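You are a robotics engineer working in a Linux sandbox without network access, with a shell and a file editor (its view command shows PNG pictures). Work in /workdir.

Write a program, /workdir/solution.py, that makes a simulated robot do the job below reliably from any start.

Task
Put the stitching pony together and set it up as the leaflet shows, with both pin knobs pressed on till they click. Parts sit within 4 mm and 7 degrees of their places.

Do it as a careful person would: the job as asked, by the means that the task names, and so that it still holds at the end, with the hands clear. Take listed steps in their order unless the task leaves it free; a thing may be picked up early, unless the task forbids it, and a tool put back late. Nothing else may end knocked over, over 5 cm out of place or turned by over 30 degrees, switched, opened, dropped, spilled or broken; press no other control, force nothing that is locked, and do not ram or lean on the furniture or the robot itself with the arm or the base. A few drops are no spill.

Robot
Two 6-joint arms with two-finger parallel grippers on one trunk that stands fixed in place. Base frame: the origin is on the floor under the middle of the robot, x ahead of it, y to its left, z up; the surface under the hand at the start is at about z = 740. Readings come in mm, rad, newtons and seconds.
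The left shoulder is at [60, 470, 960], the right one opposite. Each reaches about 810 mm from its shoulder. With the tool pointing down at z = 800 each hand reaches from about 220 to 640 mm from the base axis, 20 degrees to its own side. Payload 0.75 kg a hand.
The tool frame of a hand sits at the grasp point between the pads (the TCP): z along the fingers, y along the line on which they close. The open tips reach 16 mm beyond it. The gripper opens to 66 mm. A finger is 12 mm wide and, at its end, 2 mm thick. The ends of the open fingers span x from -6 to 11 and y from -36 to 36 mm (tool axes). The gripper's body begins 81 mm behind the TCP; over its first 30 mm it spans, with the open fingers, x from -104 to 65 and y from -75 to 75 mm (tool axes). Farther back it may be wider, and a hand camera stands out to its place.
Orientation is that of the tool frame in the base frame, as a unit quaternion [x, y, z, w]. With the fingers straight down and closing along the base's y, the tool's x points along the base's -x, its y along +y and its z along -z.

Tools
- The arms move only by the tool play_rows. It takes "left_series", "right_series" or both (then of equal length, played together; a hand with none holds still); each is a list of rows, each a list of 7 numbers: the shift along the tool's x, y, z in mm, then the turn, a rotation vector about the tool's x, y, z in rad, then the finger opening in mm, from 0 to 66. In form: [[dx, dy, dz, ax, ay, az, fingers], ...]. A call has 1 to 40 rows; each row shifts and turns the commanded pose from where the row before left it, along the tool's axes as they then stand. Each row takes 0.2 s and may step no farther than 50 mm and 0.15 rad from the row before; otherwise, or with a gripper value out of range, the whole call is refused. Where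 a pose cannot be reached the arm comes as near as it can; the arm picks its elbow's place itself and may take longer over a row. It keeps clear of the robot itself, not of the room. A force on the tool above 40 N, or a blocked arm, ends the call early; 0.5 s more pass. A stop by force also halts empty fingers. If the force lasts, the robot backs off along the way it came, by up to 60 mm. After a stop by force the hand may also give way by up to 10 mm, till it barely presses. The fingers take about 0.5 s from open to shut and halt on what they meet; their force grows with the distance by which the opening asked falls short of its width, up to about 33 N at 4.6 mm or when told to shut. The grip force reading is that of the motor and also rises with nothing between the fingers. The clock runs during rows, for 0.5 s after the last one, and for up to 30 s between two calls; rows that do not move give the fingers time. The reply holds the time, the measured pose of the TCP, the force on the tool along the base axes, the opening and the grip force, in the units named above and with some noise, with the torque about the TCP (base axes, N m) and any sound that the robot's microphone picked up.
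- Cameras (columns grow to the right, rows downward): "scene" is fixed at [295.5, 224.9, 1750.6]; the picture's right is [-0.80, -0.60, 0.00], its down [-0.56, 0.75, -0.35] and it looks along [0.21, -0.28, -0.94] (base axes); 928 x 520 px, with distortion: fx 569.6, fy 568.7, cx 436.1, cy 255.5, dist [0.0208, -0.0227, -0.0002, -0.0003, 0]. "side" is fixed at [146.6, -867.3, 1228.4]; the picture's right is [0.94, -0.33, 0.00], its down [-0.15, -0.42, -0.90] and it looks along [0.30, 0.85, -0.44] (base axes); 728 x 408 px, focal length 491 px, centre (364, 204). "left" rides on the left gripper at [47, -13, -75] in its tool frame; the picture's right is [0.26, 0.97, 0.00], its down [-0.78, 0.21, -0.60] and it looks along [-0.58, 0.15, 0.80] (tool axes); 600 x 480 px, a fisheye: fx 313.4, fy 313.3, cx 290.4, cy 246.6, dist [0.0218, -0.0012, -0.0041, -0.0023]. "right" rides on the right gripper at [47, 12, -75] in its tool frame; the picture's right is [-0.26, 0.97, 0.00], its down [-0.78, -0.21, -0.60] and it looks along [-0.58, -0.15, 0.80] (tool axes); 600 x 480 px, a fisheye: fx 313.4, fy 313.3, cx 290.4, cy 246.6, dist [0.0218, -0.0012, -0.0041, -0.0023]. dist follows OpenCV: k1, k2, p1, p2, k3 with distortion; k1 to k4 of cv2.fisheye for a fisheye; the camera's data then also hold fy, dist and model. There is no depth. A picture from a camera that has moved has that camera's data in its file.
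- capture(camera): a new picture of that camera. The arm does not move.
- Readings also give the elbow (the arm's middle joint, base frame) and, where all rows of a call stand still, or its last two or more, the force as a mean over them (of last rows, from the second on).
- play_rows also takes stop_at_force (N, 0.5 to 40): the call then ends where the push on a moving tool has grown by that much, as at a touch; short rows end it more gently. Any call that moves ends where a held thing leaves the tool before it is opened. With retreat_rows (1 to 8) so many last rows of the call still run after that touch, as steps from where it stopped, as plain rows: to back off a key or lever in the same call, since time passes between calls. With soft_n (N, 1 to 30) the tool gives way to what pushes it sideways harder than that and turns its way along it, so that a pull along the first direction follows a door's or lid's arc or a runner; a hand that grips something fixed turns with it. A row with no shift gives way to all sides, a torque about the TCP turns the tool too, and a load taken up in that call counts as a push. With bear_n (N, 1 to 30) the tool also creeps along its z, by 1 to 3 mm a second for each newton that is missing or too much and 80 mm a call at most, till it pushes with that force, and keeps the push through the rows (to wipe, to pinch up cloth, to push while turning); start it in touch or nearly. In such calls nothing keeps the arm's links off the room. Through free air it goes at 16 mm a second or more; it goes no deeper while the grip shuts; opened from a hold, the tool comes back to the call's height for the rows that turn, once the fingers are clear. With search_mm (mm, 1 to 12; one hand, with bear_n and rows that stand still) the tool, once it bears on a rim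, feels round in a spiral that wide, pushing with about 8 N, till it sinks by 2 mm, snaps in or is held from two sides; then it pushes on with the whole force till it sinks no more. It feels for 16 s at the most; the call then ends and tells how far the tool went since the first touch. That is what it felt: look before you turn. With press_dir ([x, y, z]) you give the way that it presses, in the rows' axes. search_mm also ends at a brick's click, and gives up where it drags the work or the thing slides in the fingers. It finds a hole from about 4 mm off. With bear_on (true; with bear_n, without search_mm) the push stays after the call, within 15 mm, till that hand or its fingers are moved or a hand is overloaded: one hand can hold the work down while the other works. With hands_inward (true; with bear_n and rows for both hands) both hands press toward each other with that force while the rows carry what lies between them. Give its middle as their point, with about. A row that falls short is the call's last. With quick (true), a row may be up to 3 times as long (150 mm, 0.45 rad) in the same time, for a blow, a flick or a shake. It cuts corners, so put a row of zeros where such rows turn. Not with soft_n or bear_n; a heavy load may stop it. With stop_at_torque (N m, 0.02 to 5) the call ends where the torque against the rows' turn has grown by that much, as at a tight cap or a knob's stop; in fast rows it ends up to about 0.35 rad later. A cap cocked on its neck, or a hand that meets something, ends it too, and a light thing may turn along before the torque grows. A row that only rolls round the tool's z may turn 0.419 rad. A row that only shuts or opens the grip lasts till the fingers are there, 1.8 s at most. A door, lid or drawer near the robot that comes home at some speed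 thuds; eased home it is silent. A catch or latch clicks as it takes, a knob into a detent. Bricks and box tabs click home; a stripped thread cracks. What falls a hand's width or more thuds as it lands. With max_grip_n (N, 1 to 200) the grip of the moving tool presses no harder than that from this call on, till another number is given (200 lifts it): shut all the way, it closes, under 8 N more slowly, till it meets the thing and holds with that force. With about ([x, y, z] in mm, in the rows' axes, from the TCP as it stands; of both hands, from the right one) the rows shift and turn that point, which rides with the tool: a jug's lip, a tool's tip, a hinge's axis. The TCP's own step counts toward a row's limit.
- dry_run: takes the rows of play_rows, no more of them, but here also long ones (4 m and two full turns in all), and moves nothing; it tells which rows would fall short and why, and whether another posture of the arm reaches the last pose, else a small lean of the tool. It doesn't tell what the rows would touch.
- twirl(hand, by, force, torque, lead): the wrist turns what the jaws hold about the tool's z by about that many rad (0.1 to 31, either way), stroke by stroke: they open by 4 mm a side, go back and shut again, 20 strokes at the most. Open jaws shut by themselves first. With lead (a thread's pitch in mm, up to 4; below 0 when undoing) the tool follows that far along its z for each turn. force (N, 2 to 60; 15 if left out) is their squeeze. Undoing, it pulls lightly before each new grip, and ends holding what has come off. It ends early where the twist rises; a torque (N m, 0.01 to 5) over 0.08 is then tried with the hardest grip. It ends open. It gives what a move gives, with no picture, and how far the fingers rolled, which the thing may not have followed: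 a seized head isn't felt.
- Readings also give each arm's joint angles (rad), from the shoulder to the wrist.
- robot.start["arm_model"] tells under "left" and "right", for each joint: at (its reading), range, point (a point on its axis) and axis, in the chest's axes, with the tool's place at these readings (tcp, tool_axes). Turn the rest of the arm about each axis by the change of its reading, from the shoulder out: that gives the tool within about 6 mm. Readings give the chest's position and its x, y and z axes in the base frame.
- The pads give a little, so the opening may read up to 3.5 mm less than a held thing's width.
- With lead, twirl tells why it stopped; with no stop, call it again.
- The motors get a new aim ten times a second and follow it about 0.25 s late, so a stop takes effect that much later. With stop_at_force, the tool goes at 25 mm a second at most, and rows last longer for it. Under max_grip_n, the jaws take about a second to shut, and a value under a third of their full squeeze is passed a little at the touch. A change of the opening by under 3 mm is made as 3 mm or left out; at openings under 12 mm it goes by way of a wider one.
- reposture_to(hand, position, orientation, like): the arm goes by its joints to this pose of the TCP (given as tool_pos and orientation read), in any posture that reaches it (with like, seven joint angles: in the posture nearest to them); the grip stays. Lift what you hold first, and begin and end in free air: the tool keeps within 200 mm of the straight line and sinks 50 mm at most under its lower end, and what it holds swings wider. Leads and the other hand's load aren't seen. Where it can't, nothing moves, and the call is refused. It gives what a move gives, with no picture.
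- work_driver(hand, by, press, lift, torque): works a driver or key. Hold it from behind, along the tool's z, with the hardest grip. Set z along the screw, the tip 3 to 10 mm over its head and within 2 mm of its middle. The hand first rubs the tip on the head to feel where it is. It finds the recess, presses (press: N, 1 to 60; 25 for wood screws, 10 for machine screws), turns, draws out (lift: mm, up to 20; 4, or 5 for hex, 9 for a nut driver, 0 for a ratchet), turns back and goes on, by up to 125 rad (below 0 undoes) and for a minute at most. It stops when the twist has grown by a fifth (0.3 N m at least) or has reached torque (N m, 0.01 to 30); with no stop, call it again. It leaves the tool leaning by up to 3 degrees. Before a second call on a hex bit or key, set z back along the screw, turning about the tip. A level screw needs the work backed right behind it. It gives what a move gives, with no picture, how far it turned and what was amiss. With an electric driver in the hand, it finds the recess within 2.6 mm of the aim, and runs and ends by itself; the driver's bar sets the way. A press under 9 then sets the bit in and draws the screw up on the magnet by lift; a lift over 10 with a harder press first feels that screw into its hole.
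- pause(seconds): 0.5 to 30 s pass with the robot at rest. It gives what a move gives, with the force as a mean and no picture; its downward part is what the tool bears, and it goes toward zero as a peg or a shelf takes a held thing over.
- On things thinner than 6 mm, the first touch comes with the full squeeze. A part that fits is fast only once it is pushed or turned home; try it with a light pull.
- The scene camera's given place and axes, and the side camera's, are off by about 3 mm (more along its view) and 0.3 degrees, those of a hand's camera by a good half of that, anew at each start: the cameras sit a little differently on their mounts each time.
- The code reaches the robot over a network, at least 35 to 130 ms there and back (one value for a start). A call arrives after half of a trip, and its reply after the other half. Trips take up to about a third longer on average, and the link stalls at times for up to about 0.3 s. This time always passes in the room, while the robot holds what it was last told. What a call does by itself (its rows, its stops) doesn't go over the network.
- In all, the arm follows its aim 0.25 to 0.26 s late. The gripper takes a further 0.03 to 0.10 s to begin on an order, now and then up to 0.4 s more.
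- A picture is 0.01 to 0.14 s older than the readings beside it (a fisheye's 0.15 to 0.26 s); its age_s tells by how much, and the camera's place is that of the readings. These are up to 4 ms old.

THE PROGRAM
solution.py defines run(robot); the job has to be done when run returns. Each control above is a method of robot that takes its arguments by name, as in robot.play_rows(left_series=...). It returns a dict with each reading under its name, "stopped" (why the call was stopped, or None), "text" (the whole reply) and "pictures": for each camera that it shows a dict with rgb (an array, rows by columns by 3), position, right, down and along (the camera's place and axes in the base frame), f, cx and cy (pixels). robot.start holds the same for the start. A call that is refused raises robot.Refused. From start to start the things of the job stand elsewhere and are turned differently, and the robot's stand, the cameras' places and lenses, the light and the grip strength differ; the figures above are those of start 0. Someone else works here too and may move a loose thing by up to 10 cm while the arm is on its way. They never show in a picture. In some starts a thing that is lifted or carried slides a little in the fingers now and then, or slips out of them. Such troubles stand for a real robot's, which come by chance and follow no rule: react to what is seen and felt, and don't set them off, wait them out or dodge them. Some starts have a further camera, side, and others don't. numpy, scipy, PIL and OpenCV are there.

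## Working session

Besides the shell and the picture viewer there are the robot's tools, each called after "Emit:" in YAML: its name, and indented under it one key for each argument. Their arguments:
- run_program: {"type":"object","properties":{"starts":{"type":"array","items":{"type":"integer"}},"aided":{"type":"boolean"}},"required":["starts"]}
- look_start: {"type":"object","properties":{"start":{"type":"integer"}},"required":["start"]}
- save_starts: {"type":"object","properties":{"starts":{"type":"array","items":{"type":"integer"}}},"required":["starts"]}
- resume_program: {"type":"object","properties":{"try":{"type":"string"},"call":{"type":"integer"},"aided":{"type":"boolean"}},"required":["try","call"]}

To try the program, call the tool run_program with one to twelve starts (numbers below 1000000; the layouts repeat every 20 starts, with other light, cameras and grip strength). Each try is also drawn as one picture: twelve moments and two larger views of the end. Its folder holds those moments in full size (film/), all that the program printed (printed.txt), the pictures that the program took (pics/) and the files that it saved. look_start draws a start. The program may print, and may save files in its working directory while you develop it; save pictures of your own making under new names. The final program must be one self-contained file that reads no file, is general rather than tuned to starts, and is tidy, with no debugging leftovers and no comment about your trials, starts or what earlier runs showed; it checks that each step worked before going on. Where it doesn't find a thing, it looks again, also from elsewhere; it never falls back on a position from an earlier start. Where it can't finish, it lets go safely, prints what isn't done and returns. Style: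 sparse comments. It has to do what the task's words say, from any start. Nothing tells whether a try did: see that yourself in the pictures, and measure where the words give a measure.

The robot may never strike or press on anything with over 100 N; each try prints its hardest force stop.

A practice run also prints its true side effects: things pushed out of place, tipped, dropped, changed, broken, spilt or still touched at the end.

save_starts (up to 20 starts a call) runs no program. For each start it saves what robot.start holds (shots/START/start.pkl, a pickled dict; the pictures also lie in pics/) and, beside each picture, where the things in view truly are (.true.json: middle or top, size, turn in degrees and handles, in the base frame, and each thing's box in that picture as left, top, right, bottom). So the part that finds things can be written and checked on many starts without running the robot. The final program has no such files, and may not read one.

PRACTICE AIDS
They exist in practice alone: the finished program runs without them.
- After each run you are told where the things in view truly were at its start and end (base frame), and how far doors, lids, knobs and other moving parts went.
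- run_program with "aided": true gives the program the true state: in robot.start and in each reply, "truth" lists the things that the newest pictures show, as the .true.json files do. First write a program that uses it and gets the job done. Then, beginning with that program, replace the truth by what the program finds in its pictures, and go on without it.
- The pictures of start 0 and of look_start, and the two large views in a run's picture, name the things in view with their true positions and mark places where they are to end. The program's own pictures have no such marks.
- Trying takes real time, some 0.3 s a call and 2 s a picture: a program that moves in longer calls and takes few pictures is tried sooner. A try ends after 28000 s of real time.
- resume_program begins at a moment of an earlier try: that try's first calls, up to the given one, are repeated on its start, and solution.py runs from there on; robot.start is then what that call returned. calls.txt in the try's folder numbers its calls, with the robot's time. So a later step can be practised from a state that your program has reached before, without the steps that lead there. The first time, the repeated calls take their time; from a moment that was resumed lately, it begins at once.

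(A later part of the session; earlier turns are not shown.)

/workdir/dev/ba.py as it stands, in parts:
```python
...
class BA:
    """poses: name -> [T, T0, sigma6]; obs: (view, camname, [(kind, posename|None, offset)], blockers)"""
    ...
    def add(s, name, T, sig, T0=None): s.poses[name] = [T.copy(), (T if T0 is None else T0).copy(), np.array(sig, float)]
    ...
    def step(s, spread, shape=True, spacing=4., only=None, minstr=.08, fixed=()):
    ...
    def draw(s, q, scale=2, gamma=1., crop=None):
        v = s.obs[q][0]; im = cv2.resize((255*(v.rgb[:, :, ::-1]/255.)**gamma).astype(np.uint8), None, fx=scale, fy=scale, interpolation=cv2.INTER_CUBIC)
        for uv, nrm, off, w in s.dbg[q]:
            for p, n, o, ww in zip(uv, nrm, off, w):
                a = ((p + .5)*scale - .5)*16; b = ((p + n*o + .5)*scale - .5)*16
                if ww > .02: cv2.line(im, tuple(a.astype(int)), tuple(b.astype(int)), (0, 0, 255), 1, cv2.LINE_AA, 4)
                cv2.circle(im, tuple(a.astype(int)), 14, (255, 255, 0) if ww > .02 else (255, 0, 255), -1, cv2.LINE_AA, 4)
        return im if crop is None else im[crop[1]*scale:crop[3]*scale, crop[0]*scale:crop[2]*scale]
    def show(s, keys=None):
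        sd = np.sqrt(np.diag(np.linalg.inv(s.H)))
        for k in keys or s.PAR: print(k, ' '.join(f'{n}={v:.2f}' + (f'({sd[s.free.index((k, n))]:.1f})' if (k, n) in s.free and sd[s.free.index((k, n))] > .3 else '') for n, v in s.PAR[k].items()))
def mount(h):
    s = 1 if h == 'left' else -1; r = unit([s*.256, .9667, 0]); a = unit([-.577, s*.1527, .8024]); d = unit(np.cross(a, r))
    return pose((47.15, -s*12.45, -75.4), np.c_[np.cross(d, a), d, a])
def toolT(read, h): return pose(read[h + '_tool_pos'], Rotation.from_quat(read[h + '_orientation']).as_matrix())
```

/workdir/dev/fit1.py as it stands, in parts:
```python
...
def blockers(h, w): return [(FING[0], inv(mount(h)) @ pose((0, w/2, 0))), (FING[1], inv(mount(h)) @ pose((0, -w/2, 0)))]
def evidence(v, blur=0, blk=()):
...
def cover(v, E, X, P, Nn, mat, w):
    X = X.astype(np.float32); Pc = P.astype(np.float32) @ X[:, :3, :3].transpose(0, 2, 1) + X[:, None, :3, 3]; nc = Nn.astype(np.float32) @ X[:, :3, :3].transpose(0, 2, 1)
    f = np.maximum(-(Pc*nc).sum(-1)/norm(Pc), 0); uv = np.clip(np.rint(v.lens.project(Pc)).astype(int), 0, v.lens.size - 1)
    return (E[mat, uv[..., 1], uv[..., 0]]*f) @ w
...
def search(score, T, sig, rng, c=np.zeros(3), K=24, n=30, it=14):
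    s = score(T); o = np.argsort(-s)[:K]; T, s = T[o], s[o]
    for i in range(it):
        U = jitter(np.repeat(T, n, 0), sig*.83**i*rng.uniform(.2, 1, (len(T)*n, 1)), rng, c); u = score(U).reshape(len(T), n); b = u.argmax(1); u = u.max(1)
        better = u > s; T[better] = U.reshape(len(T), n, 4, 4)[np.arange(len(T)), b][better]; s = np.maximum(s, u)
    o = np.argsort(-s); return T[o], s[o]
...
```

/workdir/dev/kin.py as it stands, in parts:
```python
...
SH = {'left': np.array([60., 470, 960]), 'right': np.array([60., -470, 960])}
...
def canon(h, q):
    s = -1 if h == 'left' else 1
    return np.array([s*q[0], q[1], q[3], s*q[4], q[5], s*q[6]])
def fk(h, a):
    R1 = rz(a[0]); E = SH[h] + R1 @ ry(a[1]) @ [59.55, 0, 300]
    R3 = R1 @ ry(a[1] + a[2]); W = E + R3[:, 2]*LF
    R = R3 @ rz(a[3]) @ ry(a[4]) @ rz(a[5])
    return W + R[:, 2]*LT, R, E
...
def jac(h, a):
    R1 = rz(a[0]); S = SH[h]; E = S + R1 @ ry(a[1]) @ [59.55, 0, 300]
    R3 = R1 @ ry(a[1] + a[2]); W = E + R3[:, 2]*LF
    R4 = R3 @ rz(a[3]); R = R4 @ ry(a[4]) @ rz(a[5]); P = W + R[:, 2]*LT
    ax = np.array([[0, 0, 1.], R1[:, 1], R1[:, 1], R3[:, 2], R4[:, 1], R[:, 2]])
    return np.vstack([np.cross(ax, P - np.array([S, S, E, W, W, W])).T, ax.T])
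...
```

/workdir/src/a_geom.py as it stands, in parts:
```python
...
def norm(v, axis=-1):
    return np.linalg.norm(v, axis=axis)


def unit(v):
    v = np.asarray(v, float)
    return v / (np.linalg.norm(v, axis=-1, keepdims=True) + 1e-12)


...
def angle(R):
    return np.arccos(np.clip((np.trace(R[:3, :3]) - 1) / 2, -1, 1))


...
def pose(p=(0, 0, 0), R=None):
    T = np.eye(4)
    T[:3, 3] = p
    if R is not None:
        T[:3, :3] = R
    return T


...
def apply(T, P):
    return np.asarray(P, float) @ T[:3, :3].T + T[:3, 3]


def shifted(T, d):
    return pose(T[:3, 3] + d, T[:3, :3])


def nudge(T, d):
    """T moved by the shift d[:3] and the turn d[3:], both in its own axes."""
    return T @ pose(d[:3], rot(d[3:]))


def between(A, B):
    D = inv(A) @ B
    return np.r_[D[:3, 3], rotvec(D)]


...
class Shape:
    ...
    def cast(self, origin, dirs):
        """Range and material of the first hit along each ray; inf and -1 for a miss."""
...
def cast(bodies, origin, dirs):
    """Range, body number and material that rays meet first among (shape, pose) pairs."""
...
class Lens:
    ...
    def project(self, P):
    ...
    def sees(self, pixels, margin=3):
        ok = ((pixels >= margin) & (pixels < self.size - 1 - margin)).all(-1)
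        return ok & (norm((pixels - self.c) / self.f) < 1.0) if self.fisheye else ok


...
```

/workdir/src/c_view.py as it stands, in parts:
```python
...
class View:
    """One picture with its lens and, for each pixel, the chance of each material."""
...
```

View /workdir/v/a.png

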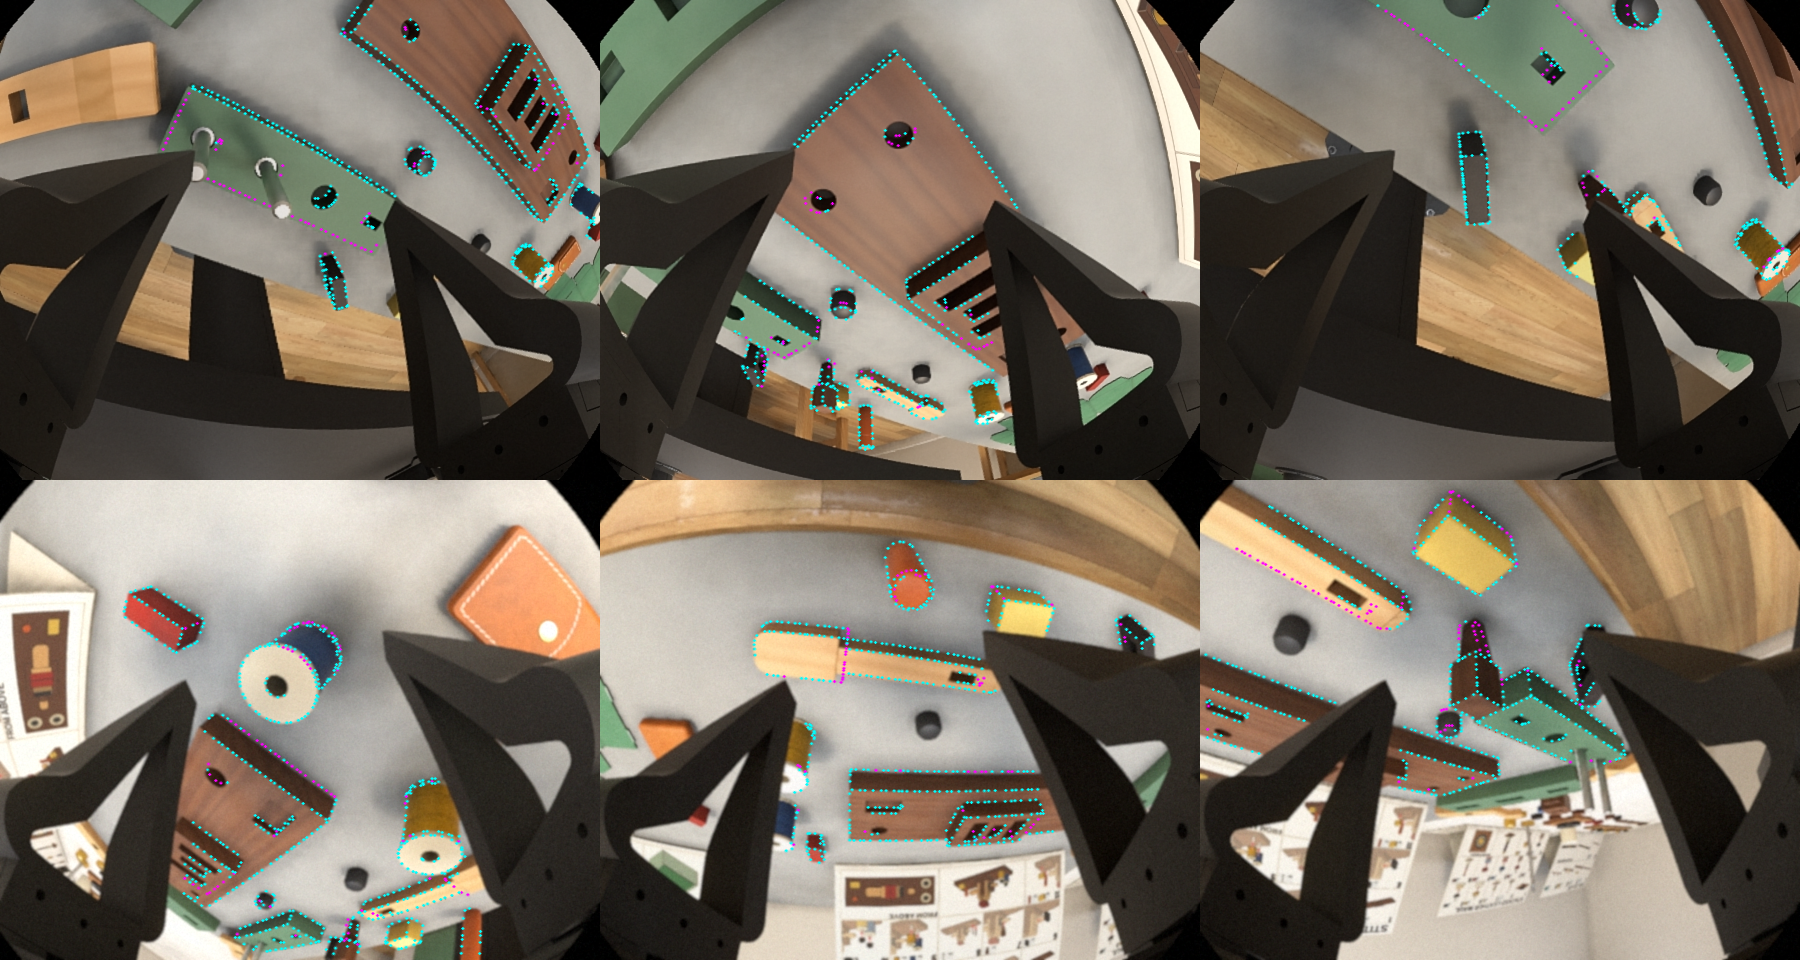

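```bash
cd /workdir/dev; cat > armfit.py <<'E'
from ba import *
import kin
from scipy.optimize import least_squares
def true_tool(h, a, th, extra):
    d = th[:6].copy(); J = kin.jac(h, a); 
    g = -J[2]/1000.
    gw = -(kin.jac(h, a)[2] - 0)/1000.
    if 'flex' in extra: d[1] += th[12]*g[1]; d[2] += th[13]*g[2]; d[3] += th[14]*g[3]; d[4] += th[15]*g[4]
    if 'gain' in extra: d += th[16:22]*(a - [0, .6, 1.5, 0, .8, 0])
    p, R, _ = kin.fk(h, a + d); T = pose(p, R)
    if 'base' in extra: S = pose(kin.SH[h]); T = S @ pose(th[22:25], rot([th[25], th[26], 0])) @ inv(S) @ T
    if 'link' in extra:
        _, _, E = kin.fk(h, a); W = p - R[:, 2]*kin.LT; T = shifted(T, unit(E - kin.SH[h])*th[27] + unit(W - E)*th[28])
    return T, d
def angles(h, read): 
    T = toolT(read, h); a = kin.canon(h, read[h + '_joint angles']); return a
def fit(rows, h, extra, verbose=True, scale=1.):
    def res(th, raw=False):
        out = []
        for T, read, W, cmd in rows:
            a = angles(h, read); p, R, _ = kin.fk(h, a); fix = toolT(read, h)[:3, 3] - p
            Tm = shifted(true_tool(h, a, th, extra)[0], fix)
            if 'lash' in extra: Tm = shifted(true_tool(h, a + th[29:35]*np.sign(cmd - a), th, extra)[0], fix)
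            e = between(nudge(Tm @ mount(h), th[6:12]), T); out.append(e if raw else W @ e)
        if raw: return np.array(out)
        sig = np.r_[[.05]*6, 1.1, 1.1, 2.2, [.003]*3, [.1]*4, [.03]*6, [3]*3, .01, .01, 2, 2, [.01]*6]
        return np.r_[np.concatenate(out), th/sig]
    th = least_squares(res, np.zeros(35), loss='cauchy', f_scale=2., x_scale=np.r_[[.01]*6, 1, 1, 1, [.01]*13, 1, 1, 1, .01, .01, 1, 1, [.01]*6], max_nfev=25).x
    E = res(th, True)*[1, 1, 1, 57.3, 57.3, 57.3]
    if verbose: print(h, extra, len(rows), 'mad', 1.48*np.median(np.abs(E), 0), '\n    off', th[:6]*57.3, 'mount', th[6:9], th[9:12]*57.3, *(['flex', th[12:16]*57.3] if 'flex' in extra else []), *(['gain', th[16:22]*57.3] if 'gain' in extra else []), *(['base', th[22:25], th[25:27]*57.3] if 'base' in extra else []), *(['link', th[27:29]] if 'link' in extra else []), *(['lash', th[29:35]*57.3] if 'lash' in extra else []))
    return th, E
if __name__ == '__main__':
    poses, meta, INIT = pickle.load(open('st2.pkl', 'rb'))
    for st in (0, 2, 12):
        for h in HANDS:
            rows = [(poses[f'{s}c{j}'][0], read, np.diag([1/.7]*3 + [1/.004]*3), cmd[h]) for s, j, hh, read, cmd in meta if s == st and hh == h and (h == 'right' or j > 9)]
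            for extra in ((), ('flex',)): fit(rows, h, extra)
E
time python3 armfit.py
```

```text
left () 13 mad [3.09 1.71 1.88 0.34 0.33 0.23] 
    off [ 0.29 -0.41  0.86 -1.57 -1.29 -0.63] mount [-0.84  0.49 -1.66] [0.13 0.   0.02]
left ('flex',) 13 mad [2.12 1.25 1.75 0.31 0.28 0.22] 
    off [ 0.28  0.57 -2.84 -1.62 -1.06 -0.62] mount [-1.52 -0.07 -2.02] [ 0.18 -0.01  0.02] flex [-1.83 11.38  1.09 -5.1 ]
right () 25 mad [2.58 1.42 1.15 0.21 0.33 0.15] 
    off [-0.1  -0.59  0.72  0.9  -1.15 -0.77] mount [ 0.83  0.76 -0.24] [0.03 0.1  0.05]
right ('flex',) 25 mad [2.33 1.3  1.13 0.21 0.35 0.17] 
    off [-0.09 -0.01 -0.22  0.91 -1.16 -0.77] mount [ 0.88  1.07 -0.52] [0.03 0.09 0.04] flex [-1.12  3.6   1.24 -3.57]
left () 15 mad [1.24 1.37 1.59 0.22 0.35 0.4 ] 
    off [ 0.19 -1.3   1.49 -2.12 -2.4  -1.43] mount [0.24 0.26 3.69] [ 0.05 -0.16 -0.12]
left ('flex',) 15 mad [1.09 1.56 1.07 0.24 0.3  0.33] 
    off [ 0.17 -0.01  0.08 -2.14 -2.28 -1.44] mount [0.06 1.28 1.88] [ 0.04 -0.05 -0.04] flex [ -2.16   5.07  -0.03 -13.58]
right () 23 mad [1.04 1.34 1.53 0.29 0.22 0.16] 
    off [ 1.63  0.34 -0.72 -4.41  0.28  2.82] mount [ 1.81 -0.26  1.92] [0.02 0.05 0.02]
right ('flex',) 23 mad [1.04 1.49 1.46 0.27 0.27 0.16] 
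    off [ 1.62  1.09 -0.87 -4.4   0.25  2.8 ] mount [1.8  0.56 0.64] [-0.    0.06  0.03] flex [-1.04  0.31 -1.55 -2.36]
left () 15 mad [1.01 2.62 1.31 0.46 0.28 0.15] 
    off [ 0.34 -0.07 -0.1  -0.22  0.99 -2.01] mount [-0.27  0.57  1.26] [ 0.19 -0.21 -0.13]
left ('flex',) 15 mad [1.09 2.56 1.04 0.47 0.28 0.12] 
    off [ 0.34  0.04  0.59 -0.21  0.89 -2.01] mount [-0.15  0.88  1.16] [ 0.19 -0.21 -0.14] flex [-0.11 -2.35  0.09  2.84]
right () 23 mad [1.42 1.92 1.25 0.24 0.19 0.18] 
    off [-0.5   0.35 -0.68  0.82  1.73 -1.19] mount [-0.84 -1.77  0.27] [ 0.04 -0.03 -0.01]
right ('flex',) 23 mad [1.19 1.57 1.29 0.23 0.15 0.2 ] 
    off [-0.55 -0.23  0.95  0.83  1.65 -1.23] mount [-0.37 -1.62 -0.38] [ 0.02 -0.02 -0.01] flex [ 1.54 -6.34  0.37  3.45]
real	0m36.908s
user	0m33.222s
sys	0m0.158s
```

```bash
cd /workdir/dev; cat > fit3.py <<'E'
from fit1 import *
import armfit, kin
poses, meta, INIT = pickle.load(open('st2.pkl', 'rb')); rng = np.random.default_rng(0)
ba = BA(PAR, pieces, [], {'blue': 'reel', 'gold': 'reel'}); S = ba.S; ba.poses = poses; BL = {}
for st, B in INIT.items():
    L = pickle.load(open(f'/workdir/runs/008_start{st}/log.pkl', 'rb'))
    for h in HANDS:
        js = [j for j, l in enumerate(L) if l['cam'] == h]
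        th, _ = armfit.fit([(poses[f'{st}c{j}'][0], L[j]['read'], np.diag([1/.7]*3 + [1/.004]*3), None) for j in js if j > 9], h, (), False)
        for j in js:
            T = nudge(armfit.true_tool(h, armfit.angles(h, L[j]['read']), th, ())[0] @ mount(h), th[6:12]); e = between(T, poses[f'{st}c{j}'][0])
            ba.add(f'{st}c{j}', poses[f'{st}c{j}'][0] if norm(e[:3]) < 6 and norm(e[3:]) < DEG else T, [2]*3 + [.3*DEG]*3, T)
    V = [View(l['cam'], l['pic']) for l in L]; blk = [blockers(l['cam'], 66) if l['cam'] in HANDS else [] for l in L]
    bl = BL[st] = [(k, f'{st}.{i}', np.eye(4)) for i, (k, T, _) in enumerate(B) if f'{st}.{i}' in poses]
    obs = [(V[j], f'{st}c{j}', bl, blk[j]) for j in range(len(L))]
    for i, (k, T0, lying) in enumerate(B):
        if f'{st}.{i}' in poses or k == 'wax': continue
        sh = S[k]; c = apply(T0, sh.middle)
        if k == 'knob' and st == 2: c = np.array([432., -95, 749])
        if k == 'rack' and st == 0: c = np.array([530., 210, 752])
        rank = []
        for j in range(len(L)):
            P = apply(inv(poses[f'{st}c{j}'][0]), c); uv = V[j].lens.project(P[None])
            if V[j].lens.sees(uv, 40)[0] and (not blk[j] or cast(blk[j], np.zeros(3), unit(P)[None])[1][0] < 0): rank.append((norm(P)/V[j].lens.f[0]*(j > 1), j))
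        js = [j for _, j in sorted(rank)[:7]]; Es = {j: evidence(V[j], 1, blk[j]) for j in js}; n = 200
        f = lambda T: sum(cover(V[j], Es[j], inv(poses[f'{st}c{j}'][0]) @ T, sh.face[:n], sh.face_normal[:n], sh.face_mat[:n], np.full(n, sh.area/n)) for j in js)
        rests = sh.rests() if lying else [shifted(np.eye(4), -sh.centre*[1, 1, 0])]
        Ts = np.array([pose((*(c[:2] + rng.normal(size=2)*(5 if k in ('jaw', 'spacer', 'wedge') else 25)), 740), rz(rng.uniform(0, 7))) @ rests[rng.integers(len(rests))] for _ in range(2500)])
        if lying: Ts[:, 2, 3] += c[2] - (Ts[:, 2, :3] @ sh.middle + Ts[:, 2, 3])
        Ts, s = search(f, Ts, np.array([5, 5, 3*lying, .1*lying, .1*lying, .15]), rng, sh.middle, K=24, n=20, it=12)
        picks = []
        for T in Ts:
            if all(angle(inv(U) @ T) > .5 and angle(inv(U) @ T @ pose(R=rz(np.pi))) > (.5 if k == 'spacer' else -1) for U in picks) and len(picks) < (1 if k == 'knob' else 4): picks.append(T)
        if k == 'rack': picks = [Ts[0], Ts[0] @ pose(R=rz(np.pi))]
        best = []
        for T in picks:
            b2 = BA.__new__(BA); b2.__dict__.update(ba.__dict__); b2.poses = {f'{st}c{j}': [x.copy() for x in poses[f'{st}c{j}']] for j in js}
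            b2.add('x', T, [5]*3 + [.1]*3 if lying else [9, 9, .1, .001, .001, .2]); b2.obs = [(V[j], f'{st}c{j}', [(k, 'x', np.eye(4))], blk[j]) for j in js]
            for sp in (8, 6, 4, 3, 2, 2): r = b2.step(sp, False, 6.)
            best.append((r[2]/max(r[0], 1), b2.poses['x'][0], f(b2.poses['x'][0][None])[0]))
        print(st, k, [(round(a, 2), round(b)) for a, _, b in best]); T = max(best, key=lambda b: b[0]*b[2])[1]
        ba.add(f'{st}.{i}', T, [5]*3 + [.1]*3 if lying else [9, 9, .1, .001, .001, .2]); bl.append((k, f'{st}.{i}', np.eye(4)))
    ba.obs += obs
ba.mute = ('pin',)
for sp in (4, 3, 2): t = time.time(); print(sp, ba.step(sp, False, 6.), round(time.time() - t, 1))
pickle.dump((ba.poses, meta, BL), open('st3.pkl', 'wb'))
cv2.imwrite('../v/a.png', np.vstack([np.hstack([ba.draw(q, 1) for q in qq]) for qq in ((3, 6, 14), (48 + 2, 48 + 5, 48 + 8), (96 + 3, 96 + 6, 96 + 11))]))
E
time python3 fit3.py
```

```text
0 spacer [(np.float64(0.33), 13315), (np.float64(0.34), 13370), (np.float64(0.22), 12640)]
0 jaw [(np.float64(0.41), 26774), (np.float64(0.69), 26353), (np.float64(0.31), 25450), (np.float64(0.34), 24714)]
0 jaw [(np.float64(0.38), 21512), (np.float64(0.53), 21035), (np.float64(0.33), 19098)]
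0 wedge [(np.float64(0.71), 3513), (np.float64(0.45), 3227), (np.float64(0.69), 3278), (np.float64(0.48), 3116)]
0 rack [(np.float64(0.19), 237), (np.float64(0.23), -2149)]
0 knob [(np.float64(0.26), 2469)]
2 spacer [(np.float64(0.24), 14082), (np.float64(0.45), 13525), (np.float64(0.71), 12896), (np.float64(0.4), 13260)]
2 jaw [(np.float64(0.71), 27984), (np.float64(0.52), 28011), (np.float64(0.38), 27427), (np.float64(0.39), 27019)]
2 jaw [(np.float64(0.69), 24619), (np.float64(0.47), 23183), (np.float64(0.29), 21939), (np.float64(0.39), 21005)]
2 rack [(np.float64(0.54), 27246), (np.float64(0.52), 25338)]
2 knob [(np.float64(0.56), 1723)]
12 spacer [(np.float64(0.67), 14756), (np.float64(0.38), 14188), (np.float64(0.25), 12278)]
12 jaw [(np.float64(0.68), -10258)]
12 jaw [(np.float64(0.31), -12105)]
12 rack [(np.float64(0.62), 25844), (np.float64(0.66), 22871)]
12 knob [(np.float64(0.48), 1832)]
4 [79951 74443 37849] 5.6
3 [79872 73453 44050] 5.6
2 [79856 71595 47063] 5.5
real	1m6.261s
user	1m2.474s
sys	0m1.297s
```

View /workdir/v/a.png

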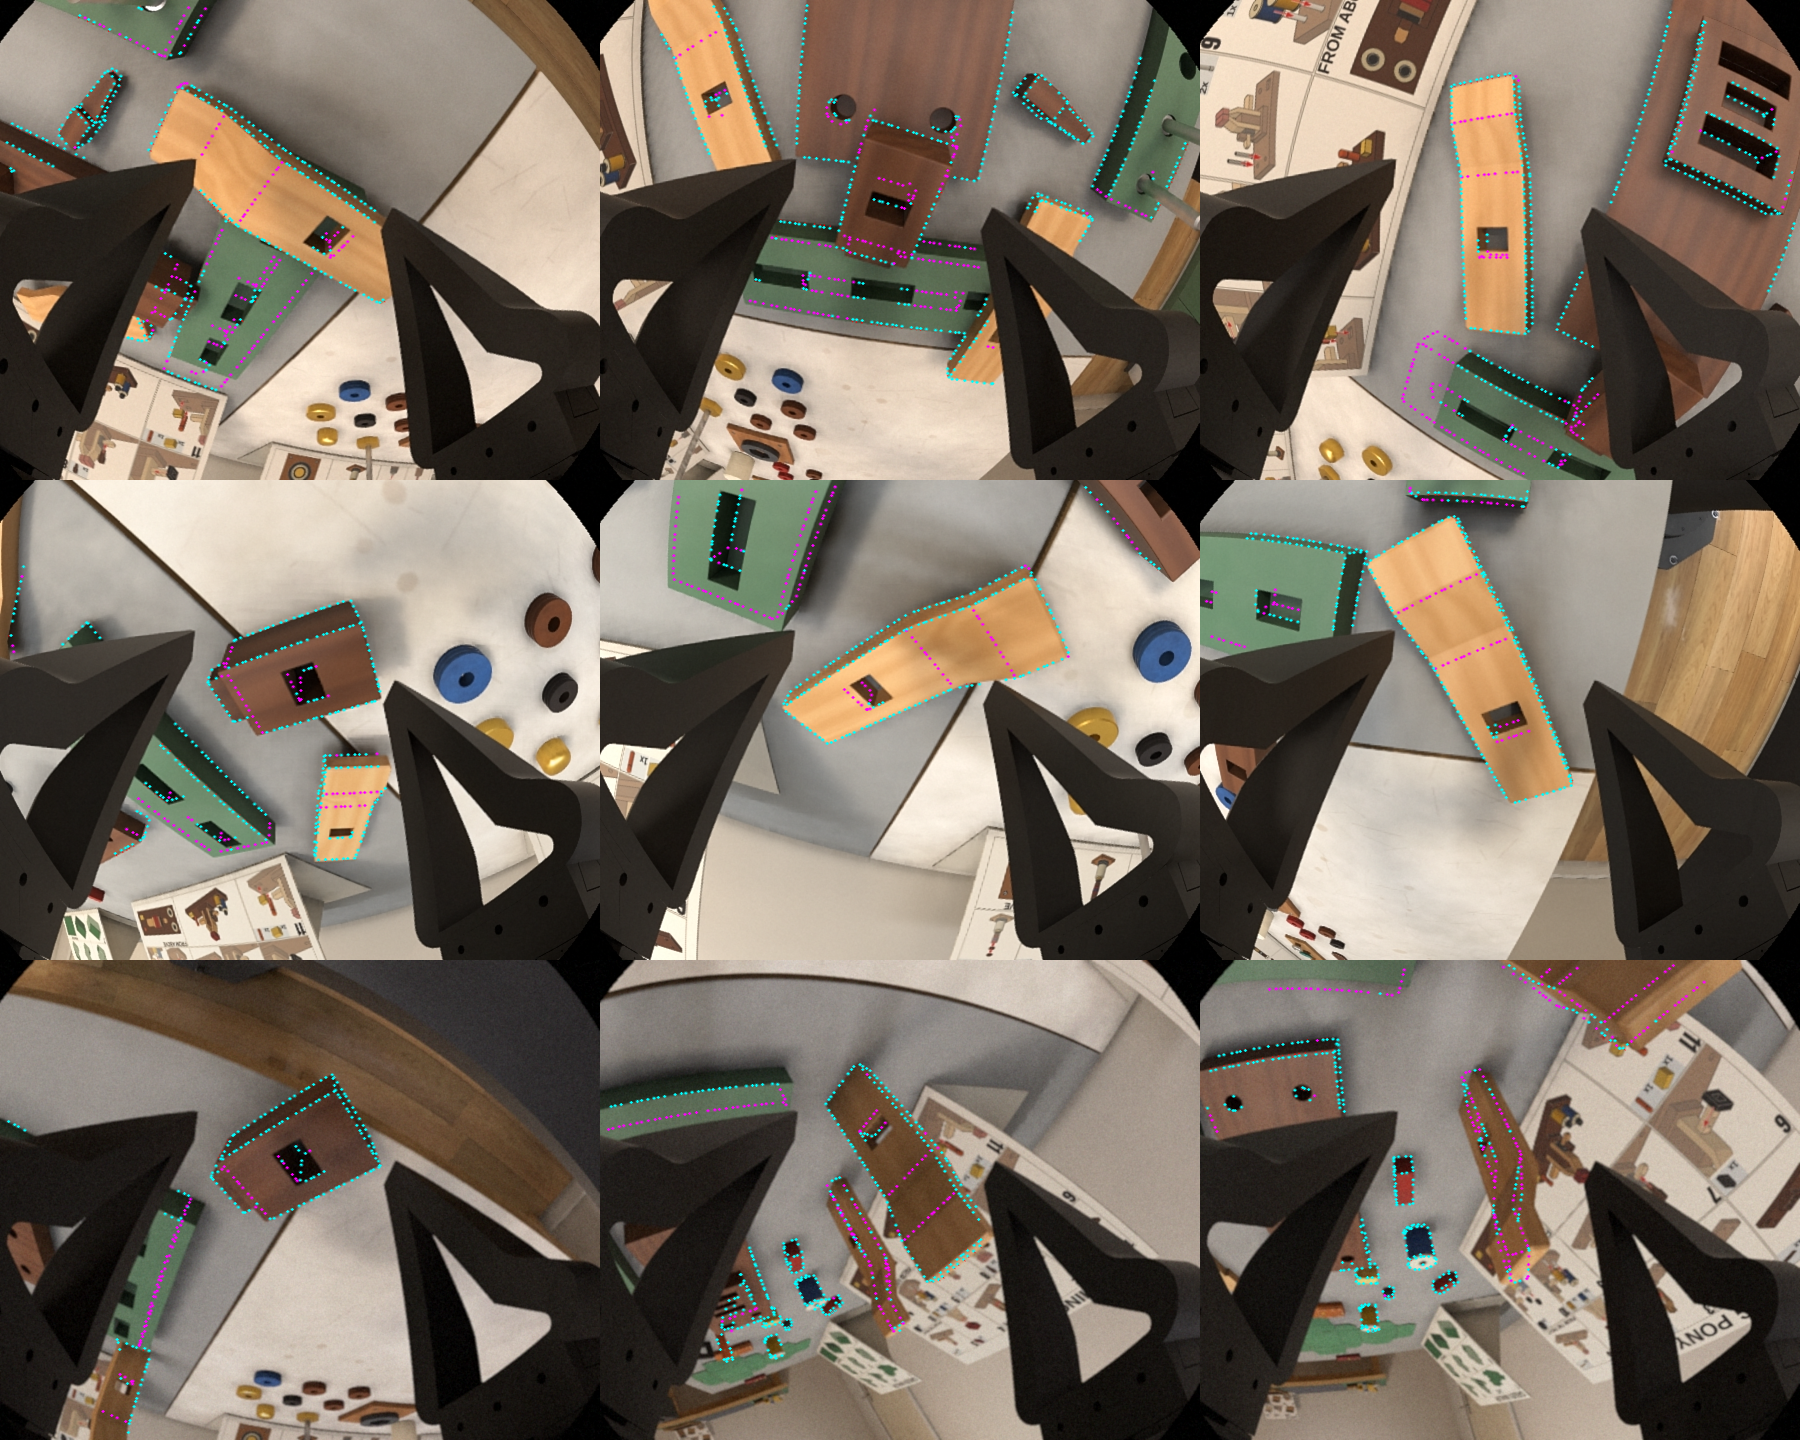

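```bash
cd /workdir/dev; cat > fit4.py <<'E'
from fit1 import *
import sys
def load(fn, free):
    d = pickle.load(open(fn, 'rb')); poses, meta, BL = d[:3]
    if len(d) > 3:
        for k in d[3]: PAR[k].update({n: v for n, v in d[3][k].items() if n in PAR[k]})
    ba = BA(PAR, pieces, free, {'blue': 'reel', 'gold': 'reel'}); ba.poses = poses; ba.BL = BL; ba.meta = meta
    for st in BL:
        for j, l in enumerate(pickle.load(open(f'/workdir/runs/008_start{st}/log.pkl', 'rb'))):
            ba.obs.append((View(l['cam'], l['pic']), f'{st}c{j}', BL[st], blockers(l['cam'], 66) if l['cam'] in HANDS else []))
    return ba
def save(ba, fn): pickle.dump((ba.poses, ba.meta, ba.BL, ba.PAR), open(fn, 'wb'))
HID = dict(base='jz sz hz nz', rack='z', tray='z', reel='', pin='R fh r H c')
def frees(): return [(k, n) for k in PAR for n in PAR[k] if n not in HID.get(k, '').split()]
if __name__ == '__main__':
    PAR['rack'].update(H=30, W=68, L=228); PAR['jaw'].update(hz=61)
    ba = load('st3.pkl', frees()); ba.mute = ('pin',)
    n = [n for k, n, _ in ba.BL[12] if k == 'jaw'][1]; T = ba.poses[n][0] @ pose((6, 0, 0)) @ pose(R=rz(np.pi)) @ pose((-6, 0, 0)); ba.add(n, T, [5]*3 + [.1]*3)
    n = [n for k, n, _ in ba.BL[0] if k == 'rack'][0]; T = ba.poses[n][0]; T = T @ pose((-28*np.sign(T[0, 0]), 0, 0)); T = T if T[0, 0] > 0 else T @ pose(R=rz(np.pi)); ba.add(n, T, [9, 9, .1, .001, .001, .2])
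    for st in (2, 12):
        n = [n for k, n, _ in ba.BL[st] if k == 'rack'][0]; T = ba.poses[n][0]; T = T if T[0, 0] > 0 else T @ pose(R=rz(np.pi)); ba.add(n, T, [9, 9, .1, .001, .001, .2])
    for sp, shp in ((8, 0), (6, 1), (5, 1), (4, 1), (3, 1), (3, 1), (2, 1), (2, 1)): t = time.time(); print(sp, ba.step(sp, shp, 5.), round(time.time() - t, 1))
    ba.show(); save(ba, 'st4.pkl')
    cv2.imwrite('../v/a.png', np.vstack([np.hstack([ba.draw(q, 1) for q in qq]) for qq in ((3, 6, 14), (48 + 2, 48 + 5, 48 + 8))]))
E
time python3 fit4.py
```

```text
8 [95489 91992 48236] 4.3
6 [95411 91608 50420] 7.2
5 [95191 91025 63666] 7.9
4 [95233 91309 70141] 6.7
3 [95445 91357 76625] 7.9
3 [95613 91573 77765] 7.7
2 [95741 91113 79706] 8.8
2 [95792 91167 80164] 8.3
base L=320.29 W=110.03 H=21.84 px=91.14 py=71.21 top=39.26 jx=24.04 jw=17.32 jl=45.25 jz=12.00 sw=15.47 sl=31.37 sz=24.00 hx=-128.19 hy=28.08 hr=7.13 hz=8.00 nx=126.18 ny=27.07 nr=9.33 nz=6.00 wx=126.21 wy=-26.05 wl=35.07 ww=23.41 wz=15.46
spacer X=30.69 Y=43.66 H=81.67 th=12.14 tx=13.28 ty=29.81 hz=47.96 hy=21.70 hh=15.68
jaw t=15.66 Y=43.93 z1=110.73(0.3) z1i=111.65 z2=142.57(0.3) z2i=140.76 H=167.00 xo=8.92 xi=19.58 hz=63.38 hy=21.54 hh=15.84
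cover X=17.93 Y=50.14 H=21.78
bar L=175.30 hl=56.08 hw=33.71 H=12.97 sw=19.99 sh=13.48 s0=23.26 s1=40.54 sy=8.75 cl=6.89 cw=13.95 ch=7.74 r=12.04
washer X=11.49 Y=39.32 H=32.94 hy=22.42 hh=15.63(2.7) hz=15.75(1.3)
wedge X=16.36 Y=19.25 H=55.06 bz=29.92 by=7.40 b0=-8.71 b1=8.74 t0=-4.55 t1=4.44
pin R=7.00 fh=16.00 r=4.50 H=77.00 c=1.30
reel R=19.03 f=2.96 r=17.64 H=48.50 hr=5.22
knob R=10.07 H=15.40 cz=2.17 cr=1.54
needle R=8.67 H=60.20 c=0.06
wax X=33.32 Y=21.38 H=22.48
rack L=230.07 W=71.74 H=23.23 s=74.68 s0=-0.03 sl=46.23 sw=17.74 s2=-77.72 tl=32.65 tw=18.00 z=7.00
tray L=190.11 W=52.06 H=23.50 p0=-71.61 p1=-26.21 pr=7.89 n=22.06 nr=9.64 w=72.07 wl=14.92 ww=9.30 z=7.00
real	1m5.808s
user	1m14.791s
sys	0m2.365s
```

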